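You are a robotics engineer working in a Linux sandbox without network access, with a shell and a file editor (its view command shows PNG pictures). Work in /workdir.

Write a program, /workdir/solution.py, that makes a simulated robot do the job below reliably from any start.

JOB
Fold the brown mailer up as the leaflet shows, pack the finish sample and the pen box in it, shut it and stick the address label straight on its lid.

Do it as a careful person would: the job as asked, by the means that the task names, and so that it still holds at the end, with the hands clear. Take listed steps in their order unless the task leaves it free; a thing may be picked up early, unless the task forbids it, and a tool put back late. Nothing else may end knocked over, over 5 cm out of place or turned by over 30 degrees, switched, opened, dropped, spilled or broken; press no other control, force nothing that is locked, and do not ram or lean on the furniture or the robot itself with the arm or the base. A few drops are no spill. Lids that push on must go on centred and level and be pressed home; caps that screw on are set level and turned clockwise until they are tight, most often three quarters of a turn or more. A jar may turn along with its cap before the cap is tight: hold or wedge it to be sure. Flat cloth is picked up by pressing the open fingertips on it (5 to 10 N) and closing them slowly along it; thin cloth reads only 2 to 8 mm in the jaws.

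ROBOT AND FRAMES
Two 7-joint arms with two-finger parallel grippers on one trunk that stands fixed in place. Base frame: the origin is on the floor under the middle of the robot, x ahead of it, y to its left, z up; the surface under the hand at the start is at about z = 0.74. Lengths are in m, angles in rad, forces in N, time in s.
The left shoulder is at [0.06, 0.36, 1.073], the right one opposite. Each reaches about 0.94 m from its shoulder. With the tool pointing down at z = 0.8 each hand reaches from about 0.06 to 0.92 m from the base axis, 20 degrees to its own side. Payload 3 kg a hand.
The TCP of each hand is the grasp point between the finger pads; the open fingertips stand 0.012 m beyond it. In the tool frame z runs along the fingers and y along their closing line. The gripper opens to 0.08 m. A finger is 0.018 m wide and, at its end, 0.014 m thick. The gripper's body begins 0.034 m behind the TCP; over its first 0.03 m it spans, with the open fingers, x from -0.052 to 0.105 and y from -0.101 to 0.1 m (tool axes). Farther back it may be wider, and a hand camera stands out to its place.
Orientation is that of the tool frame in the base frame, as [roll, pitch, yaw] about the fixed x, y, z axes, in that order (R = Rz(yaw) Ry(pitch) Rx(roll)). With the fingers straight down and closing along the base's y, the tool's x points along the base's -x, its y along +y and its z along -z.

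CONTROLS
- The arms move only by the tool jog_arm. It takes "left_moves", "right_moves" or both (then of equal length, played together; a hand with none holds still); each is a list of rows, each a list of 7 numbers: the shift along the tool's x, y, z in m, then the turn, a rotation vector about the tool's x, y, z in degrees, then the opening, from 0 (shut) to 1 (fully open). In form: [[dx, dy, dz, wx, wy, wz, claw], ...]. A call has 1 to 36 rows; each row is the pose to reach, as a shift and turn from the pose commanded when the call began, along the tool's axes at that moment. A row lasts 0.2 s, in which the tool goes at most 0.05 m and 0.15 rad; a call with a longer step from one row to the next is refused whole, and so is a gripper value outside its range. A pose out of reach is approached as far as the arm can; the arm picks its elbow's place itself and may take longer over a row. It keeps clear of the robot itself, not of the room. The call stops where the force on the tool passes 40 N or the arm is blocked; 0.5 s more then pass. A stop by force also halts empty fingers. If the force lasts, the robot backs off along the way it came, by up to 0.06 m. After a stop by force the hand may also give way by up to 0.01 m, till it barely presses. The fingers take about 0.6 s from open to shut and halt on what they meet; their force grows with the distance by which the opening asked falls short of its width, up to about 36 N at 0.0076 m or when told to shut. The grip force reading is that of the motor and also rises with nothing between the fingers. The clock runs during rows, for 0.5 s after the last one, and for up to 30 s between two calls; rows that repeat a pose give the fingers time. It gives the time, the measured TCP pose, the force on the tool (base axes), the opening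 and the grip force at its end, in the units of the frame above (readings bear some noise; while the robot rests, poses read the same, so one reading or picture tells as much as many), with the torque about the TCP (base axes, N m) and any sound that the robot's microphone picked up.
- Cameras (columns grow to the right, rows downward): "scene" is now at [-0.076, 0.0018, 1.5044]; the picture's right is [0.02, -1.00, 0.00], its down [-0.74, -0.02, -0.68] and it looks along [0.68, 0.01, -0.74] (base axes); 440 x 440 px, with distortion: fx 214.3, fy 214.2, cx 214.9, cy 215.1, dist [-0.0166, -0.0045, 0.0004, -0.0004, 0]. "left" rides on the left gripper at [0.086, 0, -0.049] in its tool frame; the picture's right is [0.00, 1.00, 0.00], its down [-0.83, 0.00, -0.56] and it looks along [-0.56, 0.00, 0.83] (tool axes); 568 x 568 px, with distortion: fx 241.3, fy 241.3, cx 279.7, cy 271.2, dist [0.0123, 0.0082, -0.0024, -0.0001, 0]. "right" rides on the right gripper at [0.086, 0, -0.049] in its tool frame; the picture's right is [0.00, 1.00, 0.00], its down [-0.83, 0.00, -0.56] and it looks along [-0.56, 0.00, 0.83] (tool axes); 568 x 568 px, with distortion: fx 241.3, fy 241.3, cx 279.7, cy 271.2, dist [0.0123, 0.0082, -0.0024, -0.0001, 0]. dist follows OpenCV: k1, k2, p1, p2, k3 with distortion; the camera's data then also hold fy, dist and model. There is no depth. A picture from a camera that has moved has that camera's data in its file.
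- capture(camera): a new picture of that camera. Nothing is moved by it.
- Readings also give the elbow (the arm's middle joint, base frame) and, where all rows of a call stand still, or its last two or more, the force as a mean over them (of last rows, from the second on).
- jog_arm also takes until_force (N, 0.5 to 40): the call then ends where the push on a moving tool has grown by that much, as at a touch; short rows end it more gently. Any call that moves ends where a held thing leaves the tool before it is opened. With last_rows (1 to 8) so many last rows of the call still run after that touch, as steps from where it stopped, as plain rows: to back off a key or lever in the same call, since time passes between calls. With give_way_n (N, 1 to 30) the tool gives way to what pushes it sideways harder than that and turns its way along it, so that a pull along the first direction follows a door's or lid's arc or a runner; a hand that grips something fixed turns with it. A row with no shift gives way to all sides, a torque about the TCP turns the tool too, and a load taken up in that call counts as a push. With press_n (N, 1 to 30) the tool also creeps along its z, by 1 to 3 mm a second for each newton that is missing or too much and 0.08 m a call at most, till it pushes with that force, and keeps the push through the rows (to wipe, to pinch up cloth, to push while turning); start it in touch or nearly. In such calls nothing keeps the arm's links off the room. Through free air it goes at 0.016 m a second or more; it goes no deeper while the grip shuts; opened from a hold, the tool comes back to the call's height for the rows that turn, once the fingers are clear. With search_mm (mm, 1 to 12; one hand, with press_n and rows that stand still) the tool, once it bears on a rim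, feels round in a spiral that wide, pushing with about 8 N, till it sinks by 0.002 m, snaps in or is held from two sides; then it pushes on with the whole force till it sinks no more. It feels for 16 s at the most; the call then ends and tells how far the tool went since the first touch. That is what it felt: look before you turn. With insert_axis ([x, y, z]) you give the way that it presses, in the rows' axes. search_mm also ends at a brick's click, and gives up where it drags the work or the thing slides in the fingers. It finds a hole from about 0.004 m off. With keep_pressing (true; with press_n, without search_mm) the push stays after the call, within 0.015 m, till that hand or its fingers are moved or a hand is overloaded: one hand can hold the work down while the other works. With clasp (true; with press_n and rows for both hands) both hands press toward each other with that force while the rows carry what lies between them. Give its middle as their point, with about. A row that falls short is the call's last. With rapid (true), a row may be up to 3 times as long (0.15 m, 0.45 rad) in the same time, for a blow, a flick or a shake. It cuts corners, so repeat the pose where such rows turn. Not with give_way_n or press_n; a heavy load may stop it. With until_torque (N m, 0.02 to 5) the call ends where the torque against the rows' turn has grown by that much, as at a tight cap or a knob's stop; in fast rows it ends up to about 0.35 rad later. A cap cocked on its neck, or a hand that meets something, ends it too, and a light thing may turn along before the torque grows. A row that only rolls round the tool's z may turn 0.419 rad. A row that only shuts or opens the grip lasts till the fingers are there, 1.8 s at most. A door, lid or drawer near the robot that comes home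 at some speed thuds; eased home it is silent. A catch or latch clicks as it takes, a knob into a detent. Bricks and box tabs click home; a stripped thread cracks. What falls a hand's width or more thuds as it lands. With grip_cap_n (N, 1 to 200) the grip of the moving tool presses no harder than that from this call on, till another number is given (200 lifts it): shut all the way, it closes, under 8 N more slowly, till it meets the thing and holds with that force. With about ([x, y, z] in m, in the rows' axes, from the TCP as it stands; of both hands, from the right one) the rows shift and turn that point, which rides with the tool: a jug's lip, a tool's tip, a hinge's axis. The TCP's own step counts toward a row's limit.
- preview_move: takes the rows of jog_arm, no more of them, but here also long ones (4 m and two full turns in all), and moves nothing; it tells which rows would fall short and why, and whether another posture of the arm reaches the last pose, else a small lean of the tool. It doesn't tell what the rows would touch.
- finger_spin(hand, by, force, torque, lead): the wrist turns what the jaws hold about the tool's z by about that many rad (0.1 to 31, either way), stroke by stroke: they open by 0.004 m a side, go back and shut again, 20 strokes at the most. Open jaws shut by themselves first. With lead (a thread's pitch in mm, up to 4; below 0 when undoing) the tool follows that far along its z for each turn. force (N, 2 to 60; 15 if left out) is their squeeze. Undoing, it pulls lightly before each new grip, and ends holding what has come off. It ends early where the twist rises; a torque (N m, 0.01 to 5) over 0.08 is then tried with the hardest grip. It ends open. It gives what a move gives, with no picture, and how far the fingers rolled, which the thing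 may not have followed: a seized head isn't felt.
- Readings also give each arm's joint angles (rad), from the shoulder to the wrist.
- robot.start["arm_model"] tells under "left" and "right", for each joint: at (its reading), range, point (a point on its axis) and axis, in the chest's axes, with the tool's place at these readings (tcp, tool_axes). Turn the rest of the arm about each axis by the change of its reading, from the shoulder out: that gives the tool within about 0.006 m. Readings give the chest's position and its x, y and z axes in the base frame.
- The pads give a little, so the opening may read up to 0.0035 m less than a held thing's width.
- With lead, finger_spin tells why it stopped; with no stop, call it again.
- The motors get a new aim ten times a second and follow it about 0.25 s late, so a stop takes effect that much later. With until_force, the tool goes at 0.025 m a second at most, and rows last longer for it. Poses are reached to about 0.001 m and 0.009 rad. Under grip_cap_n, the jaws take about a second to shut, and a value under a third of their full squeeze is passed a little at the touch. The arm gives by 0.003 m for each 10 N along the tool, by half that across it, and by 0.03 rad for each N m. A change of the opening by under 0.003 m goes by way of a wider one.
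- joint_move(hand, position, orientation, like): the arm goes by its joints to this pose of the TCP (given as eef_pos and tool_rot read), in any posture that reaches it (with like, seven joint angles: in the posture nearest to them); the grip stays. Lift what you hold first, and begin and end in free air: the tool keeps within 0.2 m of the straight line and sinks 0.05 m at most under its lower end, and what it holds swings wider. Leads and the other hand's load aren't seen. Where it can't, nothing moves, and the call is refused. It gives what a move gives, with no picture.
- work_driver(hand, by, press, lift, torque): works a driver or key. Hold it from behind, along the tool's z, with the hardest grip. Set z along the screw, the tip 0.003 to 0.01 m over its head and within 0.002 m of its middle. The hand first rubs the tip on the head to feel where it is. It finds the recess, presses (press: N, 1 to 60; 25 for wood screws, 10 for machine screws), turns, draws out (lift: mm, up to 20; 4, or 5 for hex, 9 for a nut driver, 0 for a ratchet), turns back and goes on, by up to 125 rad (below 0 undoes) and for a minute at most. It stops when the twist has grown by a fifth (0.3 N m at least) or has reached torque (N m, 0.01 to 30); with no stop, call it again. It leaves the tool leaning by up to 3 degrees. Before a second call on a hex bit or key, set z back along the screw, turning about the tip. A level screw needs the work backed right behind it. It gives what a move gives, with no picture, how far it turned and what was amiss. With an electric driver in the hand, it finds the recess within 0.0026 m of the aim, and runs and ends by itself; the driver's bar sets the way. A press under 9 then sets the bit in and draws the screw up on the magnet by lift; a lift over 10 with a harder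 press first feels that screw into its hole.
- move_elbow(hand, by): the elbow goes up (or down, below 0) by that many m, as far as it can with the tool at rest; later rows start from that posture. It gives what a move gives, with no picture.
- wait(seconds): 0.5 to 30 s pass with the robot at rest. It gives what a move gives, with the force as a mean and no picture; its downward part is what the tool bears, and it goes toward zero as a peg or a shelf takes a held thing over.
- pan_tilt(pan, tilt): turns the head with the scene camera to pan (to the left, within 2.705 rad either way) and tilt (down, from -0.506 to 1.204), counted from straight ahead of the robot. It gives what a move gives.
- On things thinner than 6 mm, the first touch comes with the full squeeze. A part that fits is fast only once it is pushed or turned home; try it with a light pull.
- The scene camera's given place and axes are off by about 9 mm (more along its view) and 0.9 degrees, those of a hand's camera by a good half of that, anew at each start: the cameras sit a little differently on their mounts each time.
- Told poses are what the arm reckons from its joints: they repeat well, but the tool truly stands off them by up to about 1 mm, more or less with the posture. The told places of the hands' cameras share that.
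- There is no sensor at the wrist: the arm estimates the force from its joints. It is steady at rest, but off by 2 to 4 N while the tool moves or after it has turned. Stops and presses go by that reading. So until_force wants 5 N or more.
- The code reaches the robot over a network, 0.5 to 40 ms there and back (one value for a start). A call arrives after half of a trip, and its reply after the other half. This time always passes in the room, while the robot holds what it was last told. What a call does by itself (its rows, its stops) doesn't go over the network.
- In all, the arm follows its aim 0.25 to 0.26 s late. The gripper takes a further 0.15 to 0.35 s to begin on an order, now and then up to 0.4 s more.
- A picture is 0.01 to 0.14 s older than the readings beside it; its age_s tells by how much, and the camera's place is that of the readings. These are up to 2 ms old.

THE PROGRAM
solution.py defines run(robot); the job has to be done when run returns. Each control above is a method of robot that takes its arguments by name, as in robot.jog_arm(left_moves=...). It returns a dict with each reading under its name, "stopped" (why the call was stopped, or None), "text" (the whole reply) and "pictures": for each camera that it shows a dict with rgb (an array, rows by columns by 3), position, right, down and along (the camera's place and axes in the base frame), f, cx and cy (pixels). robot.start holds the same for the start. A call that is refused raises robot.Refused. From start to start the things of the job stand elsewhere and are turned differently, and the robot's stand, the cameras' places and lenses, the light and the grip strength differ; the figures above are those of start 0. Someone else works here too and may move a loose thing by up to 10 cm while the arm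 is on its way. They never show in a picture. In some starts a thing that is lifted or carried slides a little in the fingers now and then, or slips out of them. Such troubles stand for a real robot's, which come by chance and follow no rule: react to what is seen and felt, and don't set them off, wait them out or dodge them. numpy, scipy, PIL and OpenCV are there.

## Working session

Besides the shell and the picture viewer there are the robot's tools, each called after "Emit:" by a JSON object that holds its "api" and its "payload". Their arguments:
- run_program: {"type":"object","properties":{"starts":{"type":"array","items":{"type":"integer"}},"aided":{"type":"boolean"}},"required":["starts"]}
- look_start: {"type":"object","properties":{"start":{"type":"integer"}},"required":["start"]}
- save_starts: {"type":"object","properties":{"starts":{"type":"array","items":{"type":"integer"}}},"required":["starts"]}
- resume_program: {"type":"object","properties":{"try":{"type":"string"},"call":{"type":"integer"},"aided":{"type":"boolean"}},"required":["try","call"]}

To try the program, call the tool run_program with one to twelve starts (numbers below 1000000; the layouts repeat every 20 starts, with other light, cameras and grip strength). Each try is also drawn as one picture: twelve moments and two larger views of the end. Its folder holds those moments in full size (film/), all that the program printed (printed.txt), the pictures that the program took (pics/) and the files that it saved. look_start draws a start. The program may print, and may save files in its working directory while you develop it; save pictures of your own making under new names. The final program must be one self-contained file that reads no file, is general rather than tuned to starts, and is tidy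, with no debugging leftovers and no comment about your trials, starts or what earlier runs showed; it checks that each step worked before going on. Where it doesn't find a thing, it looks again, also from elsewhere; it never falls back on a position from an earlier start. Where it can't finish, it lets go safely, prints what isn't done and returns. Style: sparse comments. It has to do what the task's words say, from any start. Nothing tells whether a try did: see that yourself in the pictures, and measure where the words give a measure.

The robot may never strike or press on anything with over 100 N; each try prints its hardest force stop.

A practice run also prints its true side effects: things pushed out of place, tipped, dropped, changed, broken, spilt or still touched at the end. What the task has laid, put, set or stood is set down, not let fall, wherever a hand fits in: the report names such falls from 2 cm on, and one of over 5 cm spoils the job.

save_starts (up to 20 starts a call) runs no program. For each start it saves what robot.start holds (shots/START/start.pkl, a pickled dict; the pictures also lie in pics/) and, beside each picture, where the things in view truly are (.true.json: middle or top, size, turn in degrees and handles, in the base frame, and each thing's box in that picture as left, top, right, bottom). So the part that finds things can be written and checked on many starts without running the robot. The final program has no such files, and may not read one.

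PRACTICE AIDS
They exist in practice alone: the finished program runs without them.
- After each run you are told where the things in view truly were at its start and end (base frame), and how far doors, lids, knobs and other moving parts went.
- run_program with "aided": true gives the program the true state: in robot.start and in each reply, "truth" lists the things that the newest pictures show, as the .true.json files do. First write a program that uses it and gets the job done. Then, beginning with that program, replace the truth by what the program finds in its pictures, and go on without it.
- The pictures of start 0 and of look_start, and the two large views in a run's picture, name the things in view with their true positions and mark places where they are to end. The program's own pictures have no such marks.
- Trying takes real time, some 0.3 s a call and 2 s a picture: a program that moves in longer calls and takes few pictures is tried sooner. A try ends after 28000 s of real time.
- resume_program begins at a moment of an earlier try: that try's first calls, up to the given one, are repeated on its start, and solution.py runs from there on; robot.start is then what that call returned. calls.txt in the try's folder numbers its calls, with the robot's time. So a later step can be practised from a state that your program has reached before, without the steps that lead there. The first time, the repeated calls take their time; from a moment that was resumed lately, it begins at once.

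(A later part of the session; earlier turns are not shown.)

```bash
cd /workdir && cat dev/cell.py dev/drag.py dev/front.py
```

```text
CAMERAS = (*HANDS, 'scene')
MIDDLE = 45
LOOKS = {'finish sample': ('teal', prism(SAMPLE, -17, 0)),
         'pen box': ('light', prism(PEN_BODY, -0.1, 0)),
         'address label': ('light', prism(LABEL, -0.1, 0))}
TOPS = {'finish sample': (17,), 'pen box': (17, 34), 'address label': (75,)}


class Cell(Arms):
    """The arms, their cameras and what they know of the table: F is the mailer's base, `folds` its creases."""

    def __init__(self, robot):
        super().__init__(robot)
        self.mount = {camera: np.zeros(8) for camera in CAMERAS}
        self.grey = {camera: np.ones(3) for camera in CAMERAS}
        self.F = self.edge = self.views = None
        self.folds, self.seen, self.places = {}, {}, {}

    def limbs(self, h):
        """Fingers, palm, camera, wrist and forearm, each as the corners of a solid."""
        P = self.measured(h)
        boxes = [(-10, 10, side * P.g / 2, side * (P.g / 2 + 22), -34, 12) for side in SIDE]
        boxes += [(-52, 32, -103, 103, -70, -34), (30, 105, -45, 45, -100, -34), (-65, 65, -80, 80, -280, -70)]
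        solids = [P.p + P.R.apply(prism(rect(*box[:4]), *box[4:]).reshape(-1, 3)) for box in boxes]
        elbow = np.array(self.r[h + '_elbow']) * 1000 - [0, 0, TABLE]
        return solids + [np.r_[solids[-1][:4], elbow + 90 * np.r_[np.eye(3), -np.eye(3)]]]

    def see(self, camera):
        hidden = [s for h in HANDS for s in self.limbs(h)[:6 if camera == 'scene' else 3 if camera == h else 5]]
        return View(self.look(camera), self.mount[camera], self.grey[camera], hidden)

    def balance(self, camera, views, places):
        """Takes the table's colour as that camera's grey and returns the views corrected by it."""
        colours = np.concatenate([view.at(view.rgb, places).reshape(-1, 3) for view in views])
        colours = colours[np.isfinite(colours[:, 0])] + 1
        if len(colours) > 50:
            self.grey[camera] = self.grey[camera] * np.median(colours / colours.mean(1, keepdims=True), 0)
        return [View(view.picture, view.mount, self.grey[camera], view.hands) for view in views]

    def match(self, views, F, folds, reaches=(14, 9, 6, 4, 3)):
        """Fits the mailer and its bent creases to the views; returns how much of its outline agrees, too."""
        def scene(x):
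            prisms = [F.moved(*x[:3]).point(p) for p in mailer(dict(zip(folds, x[3:])))]
            return [(view, prisms) for view in views]

        x, share = fit(scene, 'card', [0, 0, 0, *folds.values()], [15, 15, 6] + [5] * len(folds), reaches)
        return share, F.moved(*x[:3]), dict(zip(folds, x[3:]))

    def locate(self, cameras=HANDS):
        views = [self.see(camera) for camera in cameras]
        best = self.match(views, self.F, self.folds)
        if best[0] < 0.75:
            F = sweep(views + [self.see('scene')], mailer(self.folds), self.F)
            best = max(best, self.match(views, F, self.folds, (24, 14, 9, 6, 4, 3)), key=lambda found: found[0])
        need(best[0] > 0.5, 'the mailer is not where or as it should be')
        self.views, (_, self.F, self.seen) = views, best
        return self.F

    def bent(self, folds):
        """Looks whether these creases now stand at the given angles rather than as they did."""
        before, self.folds = self.folds, {**self.folds, **folds}
        F = self.locate()
        self.folds = max(self.folds, before, key=lambda angles: self.match(self.views, F, angles, (9, 5, 3))[0])
        return self.folds is not before

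    def outline(self, view, name, place, top):
        """Fits a thing whose top is at that height to a view; returns the share of its outline found, and its place."""
        colour, shape = LOOKS[name]
        x, share = fit(lambda x: [(view, [place.moved(*x).point(shape + [0, 0, top])])], colour, [0, 0, 0], [10, 10, 10], (12, 8, 5, 3))
        return share, place.moved(*x)


def find_blank(A):
    for _ in range(2):
        view, = A.balance('scene', [A.see('scene')], grid(370, 660, -500, 500, 0, 6))
        score, F = spot(view, 'mailer', grid(100, 940, -600, 600, 3))
        if score > 0.3:
            return view, F
        park(A, *HAND)
    raise Failed('the flat mailer was not found')


def survey(A):
    """Finds the flat blank and, from views of it, how the three cameras really sit; then the table's edge."""
    flat = mailer({})
    for _ in range(3):
        overview, F = find_blank(A)
        middle, views = F.point([0, MIDDLE, 0]), {h: [] for h in HANDS}
        for ahead, aside, turn in ((0, 170, 80), (-40, 130, -45)):
            goals = {HAND[side]: Pose([max(middle[0], 480) + ahead, middle[1] - side * aside, 230], plumb(180 + side * turn), 80)
                     for side in HAND}
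            hover(A, goals, 230)
            for h in HANDS:
                views[h].append(A.see(h))
        table = grid(370, 660, -500, 500, 0, 6)
        table = table[np.linalg.norm(table - middle, axis=2) > 240][None]
        views = {h: A.balance(h, views[h], table) for h in HANDS}

        def scene(x):
            for h, mount in zip(HANDS, x[3:].reshape(2, 8)):
                for view in views[h]:
                    view.mount = mount
            return [(view, [F.moved(*x[:3]).point(p) for p in flat]) for h in HANDS for view in views[h]]

        x, share = fit(scene, 'card', [0] * 3 + 2 * ([0] * 7 + [-0.5]), [25, 25, 6] + 2 * [4, 4, 8, 0.5, 0.5, 0.5, 0.3, 0.5],
                          (30, 20, 14, 9, 6, 4, 3))
        print('survey %.2f' % share, x.round(1).tolist())  #dbg
        if share > 0.8:
            break
    else:
        raise Failed('the views of the flat mailer do not agree')
    A.F = F.moved(*x[:3])
    A.mount.update(zip(HANDS, x[3:].reshape(2, 8)))

    def from_head(mount):
        overview.mount = mount
        return [(overview, [A.F.point(p) for p in flat])]

    guess = np.r_[overview.axes @ (A.F.o - F.o), np.zeros(5)]
    A.mount['scene'] = overview.mount = fit(from_head, 'card', guess, [8, 8, 16, 0.8, 0.8, 0.8, 0.3, 0.3], (24, 16, 12, 10))[0]
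    A.edge = table_edge([overview, *views['left'], *views['right']])
    print('edge %.1f' % A.edge, A.mount['scene'].round(1).tolist())  #dbg
    park(A, *HAND)
    overview = A.see('scene')
    A.places = {name: spot(overview, name, zone(A, name))[1] for name in LOOKS}
    print(*['%s(%.0f %.0f %.0f)' % (n[:3], *ft(P)) for n, P in A.places.items() if P])  #dbg


def zone(A, name):
    """Where to look for a thing."""
    return grid(300, 860, -700, 0, 75) if name == 'address label' else grid(int(A.edge), int(A.edge) + 520, -150, 660, 17)


def facing(I):
    """The same place, its x pointing where the left hand's camera can stand."""
    return I.moved(0, 0, 180) if abs(wrap(I.yaw - 185)) > 90 else I


def inspect(A, view, name, place):
    """The thing's exact place and the height of its top, if the view shows it near the given place."""
    x, y = place.o[:2].astype(int)
    if name == 'finish sample':
        pen, top = inspect(A, view, 'pen box', place)
        if pen:
            view.hands = view.hands + [pen.point(prism(rect(-56, 56, -13, 13), top - 17, top))]
    tops = TOPS[name]
    score, near = spot(view, name, grid(x - 190, x + 190, y - 190, y + 190, sum(tops) // len(tops)))
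    share, near, top = max(((*A.outline(view, name, near, top), top) for top in tops), key=lambda s: s[0]) if score > 0.25 else (0, 0, 0)
    verify(A, name, near, view, '%.2f %.2f top %d' % (score, share, top))  #dbg
    return (near, top) if share > 0.7 else (None, None)


def find(A, name):
    """Brings a hand over the thing and returns its place and height; looks around where it is not at the last known place."""
    side = 1 if name == 'address label' else -1
    h, place = HAND[side], A.places[name]
    lookouts = [(520, 300), (520, 520), (520, 80), (640, 300)]
    untwist(A, side)
    for _ in range(9):
        if place:
            x, y, _ = place.o
            P = Pose([max(x, 520), y, 170], plumb(100), 80) if side > 0 else \
                Pose([np.clip(x, 380, A.edge + DEPTH - 60), y, 110], plumb(facing(place).yaw), 80)
            hover(A, {h: P}, P.p[2])
            near, top = inspect(A, A.see(h), name, place)
            if near and np.linalg.norm(near.o - place.o) < 35:
                A.places[name] = near
                return near, top
            place = near
        elif lookouts:
            x, y = lookouts.pop(0)
            hover(A, {h: Pose([x, -side * y, 280], plumb(180), 80)}, 280)
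            score, place = max((spot(A.see(camera), name, zone(A, name)) for camera in (h, 'scene')), key=lambda s: s[0])
            place = place if score > 0.25 else None
    raise Failed('the %s was not found' % name)


PRESS_POINTS = np.array([[side * x, y, 0] for side in (-1, 1) for x, y in (
    (30, -90), (65, -90), (105, -80), (125, -32), (170, -28), (170, 0), (170, 28), (125, 32), (105, 78), (60, 110),
    (85, 145), (100, 172), (50, 190), (15, 195), (40, 235), (60, -45), (60, 0), (60, 55), (110, 0), (20, 150))], float)


def sliding(side):
    """Wrist leaning away from the robot, so that the hand never lines up with the forearm."""
    return rot('z', -15 * side) * rot('y', 13) * plumb(180)


def drag(A, F, G):
    """Slides the flat blank toward G under the fingertips of both hands."""
    here, there = F.moved(0, MIDDLE), G.moved(0, MIDDLE)
    turn = wrap(there.yaw - here.yaw)
    if abs(turn) > 30:
        there = Frame(max(there.o[0] + 30, 390), there.o[1], there.yaw)
    far = np.linalg.norm(there.o - here.o)
    limit = 25 if far > 60 else 50
    there = Frame(*there.o[:2], here.yaw + np.clip(turn, -limit, limit))
    way = [Frame(*here.toward(there, t).o[:2], here.toward(there, t * t).yaw).moved(0, -MIDDLE) for t in np.linspace(0, 1, 9)]
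    tracks = np.array([H.point(PRESS_POINTS) for H in way])
    usable = (tracks[..., 0].min(0) > A.edge + 25) & (tracks[..., 0].max(0) < A.edge + DEPTH - 65)
    usable &= np.linalg.norm(tracks - feeder(A), axis=2).min(0) > 215
    apart = tracks[:, :, None] - tracks[:, None, :]
    score = np.minimum(apart[..., 1].min(0), 290) - 0.2 * np.abs(apart[..., 0].mean(0)) - 1e3 * ~(usable[:, None] & usable)
    picks = np.unravel_index(score.argmax(), score.shape)
    paths = {HAND[side]: [BASE.pose(p - [0, 0, 1.5], sliding(side), 0, (-8.8, 0, 12)) for p in tracks[:, i]]
             for side, i in zip(HAND, picks)}
    land(A, {h: path[0] for h, path in paths.items()}, 50)
    A.move(paths, v=18)
    A.F = way[np.argmin(sum(np.linalg.norm([P.p - A.cmd[h].p for P in path], axis=1) for h, path in paths.items()))]
    show(A, 'dragged %.0f' % score.max(), A.F)  #dbg


def overlook(A):
    """Both hands look down on the flat blank."""
    x, y, _ = A.F.point([0, MIDDLE, 0])
    hover(A, dict(A.cmd), 50)
    for side in HAND:
        untwist(A, side)
    hover(A, {HAND[side]: Pose([max(x - 40, 380), y - side * 150, 130], sliding(side)) for side in HAND}, 50)
    return A.locate()


def align(A):
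    """Slides the blank till it lies square, its front wall over the table's edge."""
    G = Frame(A.edge + 70, 80, -90)
    for _ in range(14):
        F = overlook(A)
        if (np.abs(G.local(F.o)) < [15, 4.5, 1]).all() and abs(wrap(F.yaw - G.yaw)) < 3:
            return
        drag(A, F, G)
    raise Failed('the flat mailer could not be slid into place')
def leaning(side, deg):
    """Fingers closing along the mailer's y, camera outward, wrist leaning out to that side."""
    return rot('y', side * deg) * plumb(90 - 90 * side)


def on_pad(F, p, R, g, toward, over=0.0):
    """Puts p on the pad of the finger that lies toward the given direction, `over` mm from its tip."""
    return F.pose(p, R, g, (0, np.sign(R.apply([0, 1, 0]) @ toward) * g / 2, 12 - over))


def unwind(P, Q, t):
    """A pose between two, the camera passing on the robot's side so that the wrist stays in range."""
    def split(R):
        z = R.apply([0, 0, 1])
        axis = np.cross([0, 0, -1], z)
        tilt = axis / max(np.linalg.norm(axis), 1e-9) * np.arccos(np.clip(-z[2], -1, 1))
        x = (Rot.from_rotvec(-tilt) * R).apply([1, 0, 0])
        return np.r_[tilt, np.degrees(np.arctan2(x[1], x[0])) % 360]
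    mean = (1 - t) * split(P.R) + t * split(Q.R)
    return Pose(P.p + t * (Q.p - P.p), Rot.from_rotvec(mean[:3]) * plumb(mean[3]), Q.g)


def hover(A, goals, height):
    """Rises to the given height, crosses over and stays there."""
    def high(P):
        return P.up(max(0.0, height - P.p[2]))
    ends = {h: (high(A.cmd[h]), high(P)) for h, P in goals.items()}
    A.go({h: [P] + [unwind(P, Q, t) for t in (0.33, 0.67, 1)] for h, (P, Q) in ends.items()})


def park(A, *sides):
    hover(A, {HAND[side]: Pose([590, -side * 360, 290], plumb(180), 80) for side in sides}, 230)


def untwist(A, side):
    """Working close to its shoulder can wind an arm up; this unwinds it high above the table."""
    h = HAND[side]
    q = A.r[h + '_joint angles']
    if abs(q[2]) > 0.8 or abs(q[4]) > 1.8:
        park(A, side)
        A.r = A.robot.move_elbow(hand=h, by=0.3)
        print('untwist', h, q, A.r[h + '_joint angles'])  #dbg
        A.rejoint(h, [0, 0, 0, 2.15, 0, 1, 0])
        print(A.r[h + '_joint angles'])  #dbg


def land(A, goals, height=90):
    hover(A, goals, height)
    A.go({h: P.up(max(0.0, 24 - P.p[2])) for h, P in goals.items()}, v=200)
    A.go(goals, v=14)


def touch_down(A, h, depth):
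    """Lowers what the hand holds till it meets the table; returns the height of the fingertips."""
    need(A.move({h: A.cmd[h].up(-depth)}, v=8, until_force=6), 'the card in the %s hand does not reach the table' % h)
    return A.measured(h).p[2] - 12


def fork(A, h):
    """Shuts the fingers on a panel whose edge lies on one of them, which turns the panel up."""
    for _ in range(3):
        if A.layers(h) > 1:
            A.grip(h, 20)
            A.grip(h, 0)
    return A.layers(h) == 1


def between(a, b, step):
    a, b = np.array(a, float), np.array(b, float)
    return [a + t * (b - a) for t in steps(0, 1, step / max(np.abs(b - a).max(), 1e-6))]


def under_front(F, y, z, lean):
    return on_pad(F, [30, y, z], rot('x', lean) * plumb(0), 54, [0, -1, 0], 14)


def front_grip(F, side, x, lean, roll=0.0, g=0.0, r=40.0):
    """The hand on the front wall, r from its crease, about which it rolls the wall outward."""
    p = np.array([side * x, -51.5, 1.5]) + rot('x', roll).apply([0, 0, r])
    return F.pose(p, rot('x', roll) * leaning(side, lean), g)


def catch_front(A, F):
    """Lifts the front wall where it overhangs the table; tells whether the right hand has got hold of it."""
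    pin = F.pose([-25, 195, -2], leaning(-1, 18), 56, (8.8, 0, 12))
    goals = {'left': pin.up(1), 'right': under_front(F, -124, 26, 20)}
    hover(A, goals, 90)
    A.swivel('left', 0)
    A.swivel('right', 1.3)
    land(A, goals)
    A.go({'right': [under_front(F, -124, 0, 20), under_front(F, -108, 0, 20), under_front(F, -105, 28, 25),
                    under_front(F, -99, 50, 35)]}, v=40)
    show(A, 'under', F)  #dbg
    A.go({'right': A.cmd['right'].shifted(F.R.apply([0, -8, -9])).gap(20)}, v=6)
    A.go({'left': [pin.up(20), pin.shifted(F.R.apply([-50, 30, 40])), pin.shifted(F.R.apply([-140, 30, 60]))],
          'right': A.cmd['right'].gap(0)})
    A.wait(0.5)
    show(A, 'fgrip', F)  #dbg
    if fork(A, 'right'):
        return True
    A.go({'right': [under_front(F, -99, 50, 35), under_front(F, -135, 40, 20)]}, v=40)
    return False


def raise_front(A, F):
    """Creases the front wall and keeps hold of it."""
    A.go({'right': [front_grip(F, 1, 30, 0, roll, r=42) for roll in steps(35, 0, 8)]})
    r = touch_down(A, 'right', 22)
    show(A, 'r%.0f' % r, F)  #dbg
    A.go({'right': [front_grip(F, 1, 30, 0, roll, r=r) for roll in steps(0, -32, 8)]})
    A.wait(8)
    show(A, 'f122', F, FW=122)  #dbg
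    A.go({'right': [front_grip(F, 1, 30, 0, roll, r=r) for roll in steps(-32, 14, 8)]})
    A.grip('right', 24)
    A.go({'right': front_grip(F, 1, 30, 20, 14, 24), 'left': under_flap(F, 240, 120)})
    show(A, 'loose', F, FW=68)  #dbg
    need(A.pinch('right'), 'the front wall has slipped away')


def under_flap(F, y, z):
    return on_pad(F, [0, y, z], rot('x', -35) * plumb(180), 38, [0, 1, 0], 14)


def flap_grip(F, r, wall, flap):
    """The hand on the tuck flap, r from its crease; back wall and lid lie in line. Angles are to the table."""
    return F.pose([0, *([51.5, 1.5] + 158.7 * cs(wall) + r * cs(flap))], rot('x', flap - 90) * plumb(180))


def catch_flap(A, F):
    """Seesaws the blank on the table's edge at F, so that a finger gets under the tuck flap, and grips that."""
    for _ in range(3):
        A.go({'right': front_grip(F, 1, 30, 20).up(1), 'left': under_flap(F, 282, 100)}, v=120)
        A.go({'right': front_grip(F, 1, 30, 20, 12).up(-10)}, v=20)
        show(A, 'tipped', F, 'left')  #dbg
        A.go({'left': under_flap(F, 282, 33)}, v=100)
        A.go({'left': under_flap(F, 252, 33)}, v=40)
        show(A, 'in', F)  #dbg
        A.go({'right': front_grip(F, 1, 30, 20)})
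        A.grip('right', 60)
        if fork(A, 'left'):
            break
        show(A, 'missed', F)  #dbg
        A.grip('left', 38)
        A.go({'left': under_flap(F, 282, 33)}, v=40)
        need(A.pinch('right'), 'the front wall has slipped away')
    need(A.layers('left') == 1, 'the tuck flap could not be gripped')
    show(A, 'shut', F)  #dbg
    A.go({'left': [flap_grip(F, 36, 0, a) for a in steps(55, 90, 8)]}, v=60)
    r = touch_down(A, 'left', 26)
    show(A, 'r%.0f' % r, F, TF=90)  #dbg
    A.go({'left': [flap_grip(F, r, 0, a) for a in steps(90, 62, 8)]})
    need(A.pinch('right'), 'the front wall has slipped away')
    show(A, 'flap', F, TF=62)  #dbg
    return r - 1.5


def raise_back(A, F, G, r):
    """Swings back wall and lid up while carrying the blank to G, then folds them far over."""
    last = (0, 62, 0, 0)
    for stage in ((45, 50, -8, 0.4), (86, 68, 3, 0.9), (42, 56, 2, 1)):
        way = [(F.toward(G, t), wall, flap, roll) for wall, flap, roll, t in between(last, stage, 6)]
        A.go({'left': [flap_grip(H, r, wall, flap) for H, wall, flap, _ in way],
              'right': [front_grip(H, 1, 30, 20, roll).up(1) for H, _, _, roll in way]}, v=140)
        last = stage
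        show(A, stage, way[-1][0], BW=stage[0], TF=stage[1] - stage[0], FW=90 - stage[2])  #dbg
    A.go({'right': front_grip(G, 1, 30, 20, 18)})
    A.grip('right', 30)
    show(A, 'relaxed', G)  #dbg
    land(A, {'right': G.pose([184, 0, -5], leaning(1, 12), 58, (8.8, 0, 12))}, 85)
    show(A, 'held', G)  #dbg
    A.go({'left': [flap_grip(G, r + 3, *k) for k in between((42, 52), (100, 82), 6)]}, v=140)
    show(A, 'b100', G, BW=100, TF=-18)  #dbg
    A.go({'left': [flap_grip(G, r + 3, *k) for k in between((100, 82), (151, 125), 6)]}, v=140)
    show(A, 'b153', G, BW=147, TF=-24)  #dbg
    A.wait(10)
    need(A.layers('left'), 'the tuck flap has slipped away')
    A.go({'left': [flap_grip(G, r + 3, *k) for k in between((151, 125), (82, 84), 7)]}, v=160)
    show(A, 'b84', G, BW=84, TF=0)  #dbg
    A.grip('left', 50)
    A.go({'left': A.cmd['left'].up(55)})
    show(A, 'bfree', G, 'scene', BW=77)  #dbg
```

```bash
cd /workdir && cat dev/sides.py dev/pack.py dev/main.py
```

```text
EARS = {-1: 'front ear', 1: 'back ear'}


def from_side(side, pitch):
    """Fingers pointing in from that side and closing along the mailer's y, camera up."""
    return rot('y', side * (90 - pitch)) * plumb(90 + 90 * side)


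def ear_pose(F, side, end, u, v, g=72, roll=0):
    """The inner finger's pad, u outside the ear's crease and v inside the front (end -1) or back wall."""
    R = rot('x', -end * roll) * from_side(side, 37)
    return on_pad(F, [side * (80 + u), end * (51.5 - v), 23], R, g, [0, -end, 0])


def fold_ear(A, side, end):
    """Pushes an ear round its corner and pinches it against its wall, so that it stays turned in."""
    def at(*k):
        return ear_pose(A.F, side, end, *k)

    h = HAND[side]
    e = ('R' if side > 0 else 'L') + ('FE' if end < 0 else 'BE')  #dbg
    for _ in range(3):
        A.go({h: [at(70, -38), at(43, -38)]})
        show(A, 'behind', A.F)  #dbg
        A.go({h: [at(43, -16), at(39, -2), at(28, 9), at(12, 14), at(-13, 16)]}, v=45)
        show(A, 'in', A.F, **{e: 125})  #dbg
        A.go({h: at(-13, 1, 0, 3)}, v=30)
        A.wait(0.5)
        show(A, 'pinch', A.F, **{e: 175})  #dbg
        if A.layers(h) == 2:
            A.folds[EARS[end] + SIDE[side]] = 93
            return
        leave_ear(A, side, end)
    raise Failed('the%s %s could not be folded' % (SIDE[side], EARS[end]))


def leave_ear(A, side, end):
    A.grip(HAND[side], 40)
    A.go({HAND[side]: [ear_pose(A.F, side, end, u, 14) for u in (14, 70)] + [ear_pose(A.F, side, -1, 70, 50)]}, v=90)
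    show(A, 'free', A.F, **{('R' if side > 0 else 'L') + ('FE' if end < 0 else 'BE'): 96})  #dbg


def face_ears(A, side):
    hover(A, {HAND[side]: ear_pose(A.F, side, -1, 75, 50)}, 110)
    A.swivel(HAND[side], 0)


def wall_pose(F, side, x, z, lean=0, g=0):
    """Fingers astride a side wall; x and z give the tip of the inner finger's pad."""
    return on_pad(F, [side * x, -22, z], rot('y', side * lean) * plumb(-90), g, [-side, 0, 0])


def holding(F, side, roll=2):
    return front_grip(F, side, 48, 36, roll, r=45)


def turned(P, F, turn):
    return Pose(P.p, Rot.from_rotvec(F.R.apply(turn), degrees=True) * P.R)


def raise_wall(A, F, side):
    """Lifts the mailer with the other hand, so that a finger gets under the side wall, and bends that up."""
    def under(x, z, lean=50, g=78):
        return on_pad(F, [side * x, -22, z], rot('y', side * lean) * plumb(-90), g, [side, 0, 0])

    h, other, held = HAND[side], HAND[-side], A.cmd[HAND[-side]]
    n = 'R' if side > 0 else 'L'  #dbg
    hover(A, {h: under(222, 25)}, 110)
    A.go({h: under(222, 25)})
    show(A, 'beside', F)  #dbg
    lifted = turned(held, F, [0, -5 * side, 0]).up(32)
    A.go({other: lifted}, v=50)
    A.go({h: under(184, 25)}, v=80)
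    show(A, 'under', F)  #dbg
    A.go({other: [lifted.toward(held, 0.5), held], h: [under(*[83, 0] + 102 * cs(a)) for a in (25, 40)]}, v=60)
    show(A, 'down', F, **{n + 'OW': 40})  #dbg
    A.go({h: [under(*[83, 0] + 104 * cs(a)) for a in steps(40, 92, 10)]}, v=80)
    show(A, 'up', F, **{n + 'OW': 90})  #dbg
    A.go({h: [under(*[83, 61] + 46 * cs(a), 40, 50) for a in steps(90, 190, 15)]}, v=60)
    show(A, 'over', F, BW=80)  #dbg
    A.go({h: [under(55, 100, 45, 50), under(110, 125, 50, 50), wall_pose(F, side, 170, 125, 50)]})
    A.go({h: wall_pose(F, side, 170, 84, 50)})
    show(A, 'off', F, **{n + 'OW': 45})  #dbg
    return A.bent({'outer' + SIDE[side]: 46, 'ridge' + SIDE[side]: 34, 'inner' + SIDE[side]: 24})


def roll_wall(A, F, side):
    """Rolls a side wall over the ears, while the other hand holds the mailer."""
    h, A.clicks = HAND[side], 0
    way = ((112, 86, 50, 50), (82, 88, 45, 52), (56, 76, 40, 52), (49, 60, 22, 46), (52, 42, 8, 37), (60, 26, 0, 28))
    A.go({h: [wall_pose(F, side, *k) for k in way]}, v=45)
    show(A, 'rolled', F, BW=80, FW=90)  #dbg
    A.go({HAND[-side]: turned(A.cmd[HAND[-side]], F, [-2.5, 0, 0]).shifted(F.R.apply([0, 2, 0]))})
    A.go({h: wall_pose(F, side, 79.8, 36)}, v=7, grip_cap_n=14, jump=True)
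    A.wait(1)
    show(A, 'shut', F, BW=80, FW=90)  #dbg
    if A.measured(h).g > 10.5:
        A.go({h: A.cmd[h].up(1)}, grip_cap_n=200)
        A.wait(1)
        show(A, 'hard', F, BW=80, FW=90)  #dbg
    A.move({h: wall_pose(F, side, 79.8, 18)}, v=8, until_force=6, grip_cap_n=14)
    A.go({h: A.cmd[h].up(-1.5)})
    show(A, 'pinch', F, BW=80, FW=90)  #dbg


def press_wall(A, side):
    """Presses the rolled wall down with the palm, and keeps pressing."""
    h = HAND[side]
    if A.cmd[h].p[2] > 22:
        A.move({h: wall_pose(A.F, side, 79.8, 9)}, v=8)
        A.wait(1)
    depth = np.clip((32 - A.r[h + '_ft_force'][2]) / 2.5, 0, max(0, A.cmd[h].p[2] - 14))
    A.move({h: A.cmd[h].up(-depth)}, v=4)
    A.wait(2)
    show(A, 'z%.1f d%.1f' % (A.measured(h).p[2] - 12, depth), A.F, BW=80, FW=90)  #dbg


def leave_wall(A, side):
    h = HAND[side]
    need(A.clicks, 'the%s wall did not click home' % SIDE[side])
    A.go({h: A.measured(h).gap(0)})
    A.grip(h, 36, grip_cap_n=200)
    A.go({h: A.cmd[h].up(60)}, v=120)
    A.folds.update({name + SIDE[side]: 90 for name in ('outer', 'ridge', 'inner', 'front ear', 'back ear')}, back=87, front=86)
    n = 'R' if side > 0 else 'L'  #dbg
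    show(A, 'seated', A.F, **{n + 'OW': 90, n + 'WT': 90, n + 'IW': 90})  #dbg


def leave_front(A, side):
    h = HAND[side]
    A.grip(h, 36)
    A.go({h: [A.cmd[h].back(45), A.cmd[h].back(60).shifted(A.F.R.apply([side * 70, -20, 0]))]})


def take_front(A, side):
    """Comes in a little ahead of the front wall, so that the palm passes the lid's wing."""
    h, ahead = HAND[side], A.F.R.apply([0, -11, 0])
    for _ in range(3):
        hover(A, {h: holding(A.F, side).gap(44).back(80).shifted(ahead)}, 115)
        A.swivel(h, -0.2 * side)
        P = holding(A.locate(), side, 89 - A.folds['front']).gap(44)
        A.go({h: P.back(45).shifted(ahead)}, v=120)
        if not A.move({h: [P.shifted(ahead), P]}, v=80) and A.pinch(h):
            A.go({h: holding(A.F, side)})
            A.folds['front'] = 87
            show(A, 'taken', A.F, FW=88)  #dbg
            return
        leave_front(A, side)
    raise Failed('the front wall could not be gripped')


def carry(A, G, side):
    """Brings the mailer to G by its front wall, and keeps hold of it."""
    h = HAND[side]
    for _ in range(3):
        if A.layers(h) != 1:
            take_front(A, side)
        F, P, A.F = A.F, A.cmd[h], G
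        Q = Pose(G.point(F.local(P.p)), G.R * F.R.inv() * P.R)
        A.move({h: [P.up(2), Q.up(2), Q]}, v=120)
        show(A, 'carried', G)  #dbg
        if A.layers(h) == 1:
            return
        leave_front(A, side)
    raise Failed('the mailer keeps slipping from the fingers')


def close_side(A, G, side):
    """Bends a side wall up and rolls it in, with the mailer at G."""
    for _ in range(3):
        carry(A, G, -side)
        if raise_wall(A, A.locate(), side) and A.layers(HAND[-side]) == 1:
            roll_wall(A, A.F, side)
            need(A.layers(HAND[side]) == 3, 'the%s wall did not roll in' % SIDE[side])
            return
    raise Failed('the%s wall could not be raised' % SIDE[side])


DEPTH = 410


def pull_near(A, name):
    """Finds a thing; where it lies by the leaflet, slides it forward under the fingertips, so that the hand has room."""
    for _ in range(3):
        place, top = find(A, name)
        excess = place.o[0] + np.abs(cs(place.yaw)) @ [32, 101] - (A.edge + DEPTH + 17)
        if excess < 0 or place.o[1] > 410:
            break
        P = BASE.pose(place.o + [0, 0, top - 2.5], rot('y', -12) * plumb(180), 0, (8.8, 0, 12))
        hover(A, {'left': P.shifted([-60, 0, 0])}, 70)
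        A.go({'left': [P.up(50), P.up(8)]}, v=120)
        A.go({'left': P}, v=14)
        A.move({'left': P.shifted([-excess - 20, 0, 0])}, v=22)
        A.go({'left': A.cmd['left'].up(50)})
        A.places[name] = Frame(place.o[0] - excess - 20, place.o[1], place.yaw)
    return facing(place), top


def pick(A, P, width):
    """Takes what lies at P; tells whether it is as wide as it should be, and lets go if not."""
    hover(A, {'left': P}, 70)
    if not A.move({'left': P}, v=50):
        A.grip('left', 0)
        if holds(A, width):
            return True
    let_go(A, width)
    return False


def let_go(A, width):
    A.grip('left', width + 16)
    A.go({'left': A.cmd['left'].up(70)}, v=150)


def holds(A, width):
    return abs(A.measured('left').g - width) < 5


def transfer(A, P, Q, width):
    """Carries a thing from P to Q and sets it down there."""
    if pick(A, P, width):
        start = A.cmd['left'].up(max(30, Q.p[2] - P.p[2] + 12))
        above = Q.up(start.p[2] - Q.p[2])
        A.move({'left': [start] + [unwind(start, above, t) for t in (0.5, 1)] + [Q.up(10)]}, v=150)
        show(A, 'carried')  #dbg
        if holds(A, width):
            A.move({'left': A.cmd['left'].up(Q.p[2] - A.cmd['left'].p[2])}, v=18)
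        let_go(A, width)


def pile_up(A):
    """Lays the sample clear of the work and the pen box across it, to go into the box as one; returns the sample's place."""
    spares = [Frame(x, y, 180) for x in (590, 645, 700) for y in (450, 495)]
    for _ in range(7):
        S, _ = pull_near(A, 'finish sample')
        if S.o[0] < 575 or S.o[1] < 435:
            pen = A.places['pen box'] or find(A, 'pen box')[0]
            spare = max(spares, key=lambda G: min(np.linalg.norm(G.o - pen.o), 135))
            transfer(A, S.pose([0, 0, 6], plumb(0), 80), spare.pose([0, 0, 6.5], plumb(0)), 53)
            A.places['finish sample'] = spare
            continue
        seat = facing(S.moved(-20, 0, 90))
        pen, top = pull_near(A, 'pen box')
        if top > 17 and (np.abs(seat.local(pen.o)) < [7, 5, 1]).all() and abs(wrap(pen.yaw - seat.yaw, 180)) < 7:
            return S
        transfer(A, pen.pose([0, 0, top - 11], plumb(0), 60), seat.pose([0, 0, 24], plumb(0)), 25)
        A.places['pen box'] = seat
    raise Failed('the pen box could not be laid on the finish sample')


def piled(view, S, top):
    """Tells whether the view shows the sample at S, with the pen box hiding its far end."""
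    near, far = (np.nan_to_num(view.at(view.teal, S.point(grid(x, x + 12, -15, 15, 0) + [0, 0, top]))).mean() for x in (12, -28))
    print('piled %.2f %.2f' % (near, far))  #dbg
    return near > 0.5 and far < 0.3


def slide(A):
    """How far the carried pile has slid toward the camera; infinite if a part of it is gone."""
    P, view = A.cmd['left'], A.see('left')
    S, top = Frame(*P.p[:2], P.R.as_euler('xyz', degrees=True)[2]).moved(-15, 0), P.p[2] - 2
    dump(A, 'load', [view], P=enc(P))  #dbg
    if not (holds(A, 53) and piled(view, S, top)):
        return np.inf
    view.hands.append(S.point(prism(rect(-60, -7, -56, 56), top, top + 17)))
    share, found = A.outline(view, 'finish sample', S, top)
    print('slide %.2f %.1f' % (share, S.local(found.o)[0]))  #dbg
    return S.local(found.o)[0] if share > 0.5 else np.inf


def lower_pile(A):
    """Carries the pile to the box and lowers it into it; tells whether it got there."""
    def at(x, y, z):
        return A.F.pose([x, y - 11, z + 19], plumb(-90))

    A.move({'left': A.cmd['left'].up(20)}, v=60)
    A.move({'left': [unwind(A.cmd['left'], at(-230, 50, 8), t) for t in (0.5, 1)]}, v=150)
    if abs(slide(A)) > 7:
        return False
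    A.move({'left': at(-190, -15, 62)}, v=100)
    for _ in range(3):
        F = A.locate(CAMERAS)
        A.move({'left': at(0, -15, 62)}, v=150)
        if A.locate().near(F, 6, 3):
            break
    show(A, 'above', F)  #dbg
    y = slide(A)
    if abs(y) > 9:
        return False
    return not (A.move({'left': [at(0, y - 4, z) for z in (60, 25)] + [at(0, y, 10)]}, v=60) or A.move({'left': at(0, y, 0)}, v=20))


def pack(A):
    """Puts the sample into the box by its near end, the pen box riding on it."""
    for _ in range(4):
        start = pile_up(A).pose([15, 0, 7], plumb(0))
        if not pick(A, start.gap(80), 53):
            continue
        if not lower_pile(A) and holds(A, 53):
            hover(A, {'left': start}, A.cmd['left'].p[2] + 60)
            A.move({'left': start.up(25)}, v=100)
            A.move({'left': start}, v=18, until_force=8)
        let_go(A, 51)
        hover(A, {'left': A.F.pose([0, -11, 89], plumb(-90), 70)}, 101)
        F = A.locate()
        show(A, 'packed', F)  #dbg
        if piled(A.views[0], F.moved(0, 4, -90), 20):
            return
        A.places.update({'finish sample': None, 'pen box': None})
    raise Failed('the finish sample and the pen box did not get into the mailer')


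def prepare(A):
    find(A, 'address label')
    pile_up(A)


def lookout(F, side, g=0):
    return F.pose([side * 200, -40, 120], plumb(-90 + side * 45), g)


def bench(A, room):
    """A place for the mailer, at least that far to the left of the label feeder."""
    return Frame(min(A.edge + 207, 480), np.clip(feeder(A)[1] + room, 105, 250), -90)


def fold_front(A):
    for _ in range(3):
        if catch_front(A, A.F):
            return raise_front(A, A.F)
        align(A)
    raise Failed('the front wall could not be gripped')


def fold_back(A):
    F, G = Frame(A.edge + 7, A.F.o[1], -90), Frame(max(440, A.edge + 100), 125, -62)
    raise_back(A, F, G, catch_flap(A, F))
    A.F, A.folds = G, {'front': 70, 'back': 78, 'lid': 5, 'flap': 5}


def to_bench(A):
    G = bench(A, 385)
    A.go({'left': lookout(G, -1).up(80), 'right': A.cmd['right'].up(100)})
    A.go({'left': lookout(G, -1), 'right': Pose(A.cmd['right'].p, plumb(-90), 44)})
    A.swivel('right', -0.2)
    A.swivel('left', 0)
    carry(A, G, 1)


def left_ears(A):
    A.locate()
    face_ears(A, -1)
    for end in (-1, 1):
        fold_ear(A, -1, end)
        leave_ear(A, -1, end)


def left_wall(A):
    """The wall latches only while front and back stand upright; pinching a right ear to either of them sees to that."""
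    close_side(A, bench(A, 385), -1)
    leave_front(A, 1)
    face_ears(A, 1)
    for _ in range(3):
        fold_ear(A, 1, 1)
        press_wall(A, -1)
        leave_ear(A, 1, 1)
        fold_ear(A, 1, -1)
        press_wall(A, -1)
        if A.clicks:
            break
        leave_ear(A, 1, -1)
    leave_wall(A, -1)
    take_front(A, -1)
    leave_ear(A, 1, -1)


def right_wall(A):
    close_side(A, bench(A, 455), 1)
    for _ in range(3):
        press_wall(A, 1)
        if A.clicks:
            break
    leave_wall(A, 1)


def settle(A):
    """Leaves the box where both hands reach it well."""
    G = bench(A, 345)
    hover(A, {'right': lookout(G, 1)}, 130)
    carry(A, G, -1)
    leave_front(A, -1)
    A.go({'left': lookout(G, -1)})
    A.locate()


JOB = (('finding the things', (survey, prepare)),
       ('folding the mailer', (align, fold_front, fold_back, to_bench, left_ears, left_wall, right_wall, settle)),
       ('packing it', (pack,)),
       ('shutting it', (crease_wings, fold_wings, bend_flap, steer_flap, shut_lid)),
       ('labelling it', (peel_label, stick_label, press_label)))


def withdraw(A):
    """Sets down what a hand carries, opens the fingers and takes both hands clear."""
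    for h in HANDS:
        if A.cmd[h].g == 0 and (A.layers(h) == 4 or 0.15 < A.measured(h).g < 1):
            A.move({h: A.cmd[h].up(min(0, 18 - A.cmd[h].p[2]))}, v=20, until_force=6)
        P = A.cmd[h].gap(A.measured(h).g + 16)
        A.move({h: P}, grip_cap_n=200)
        A.move({h: [P.back(60), P.back(60).up(60)]}, v=80)


def run(robot):
    A = Cell(robot)
    for done, (_, stages) in enumerate(JOB):
        try:
            for stage in stages:
                stage(A)
        except (Failed, robot.Refused) as trouble:
            print('Not done: %s (%s).' % (', '.join(name for name, _ in JOB[done:]), trouble))
            withdraw(A)
            return
    print('Done: the mailer is folded, packed, shut and labelled.')
```

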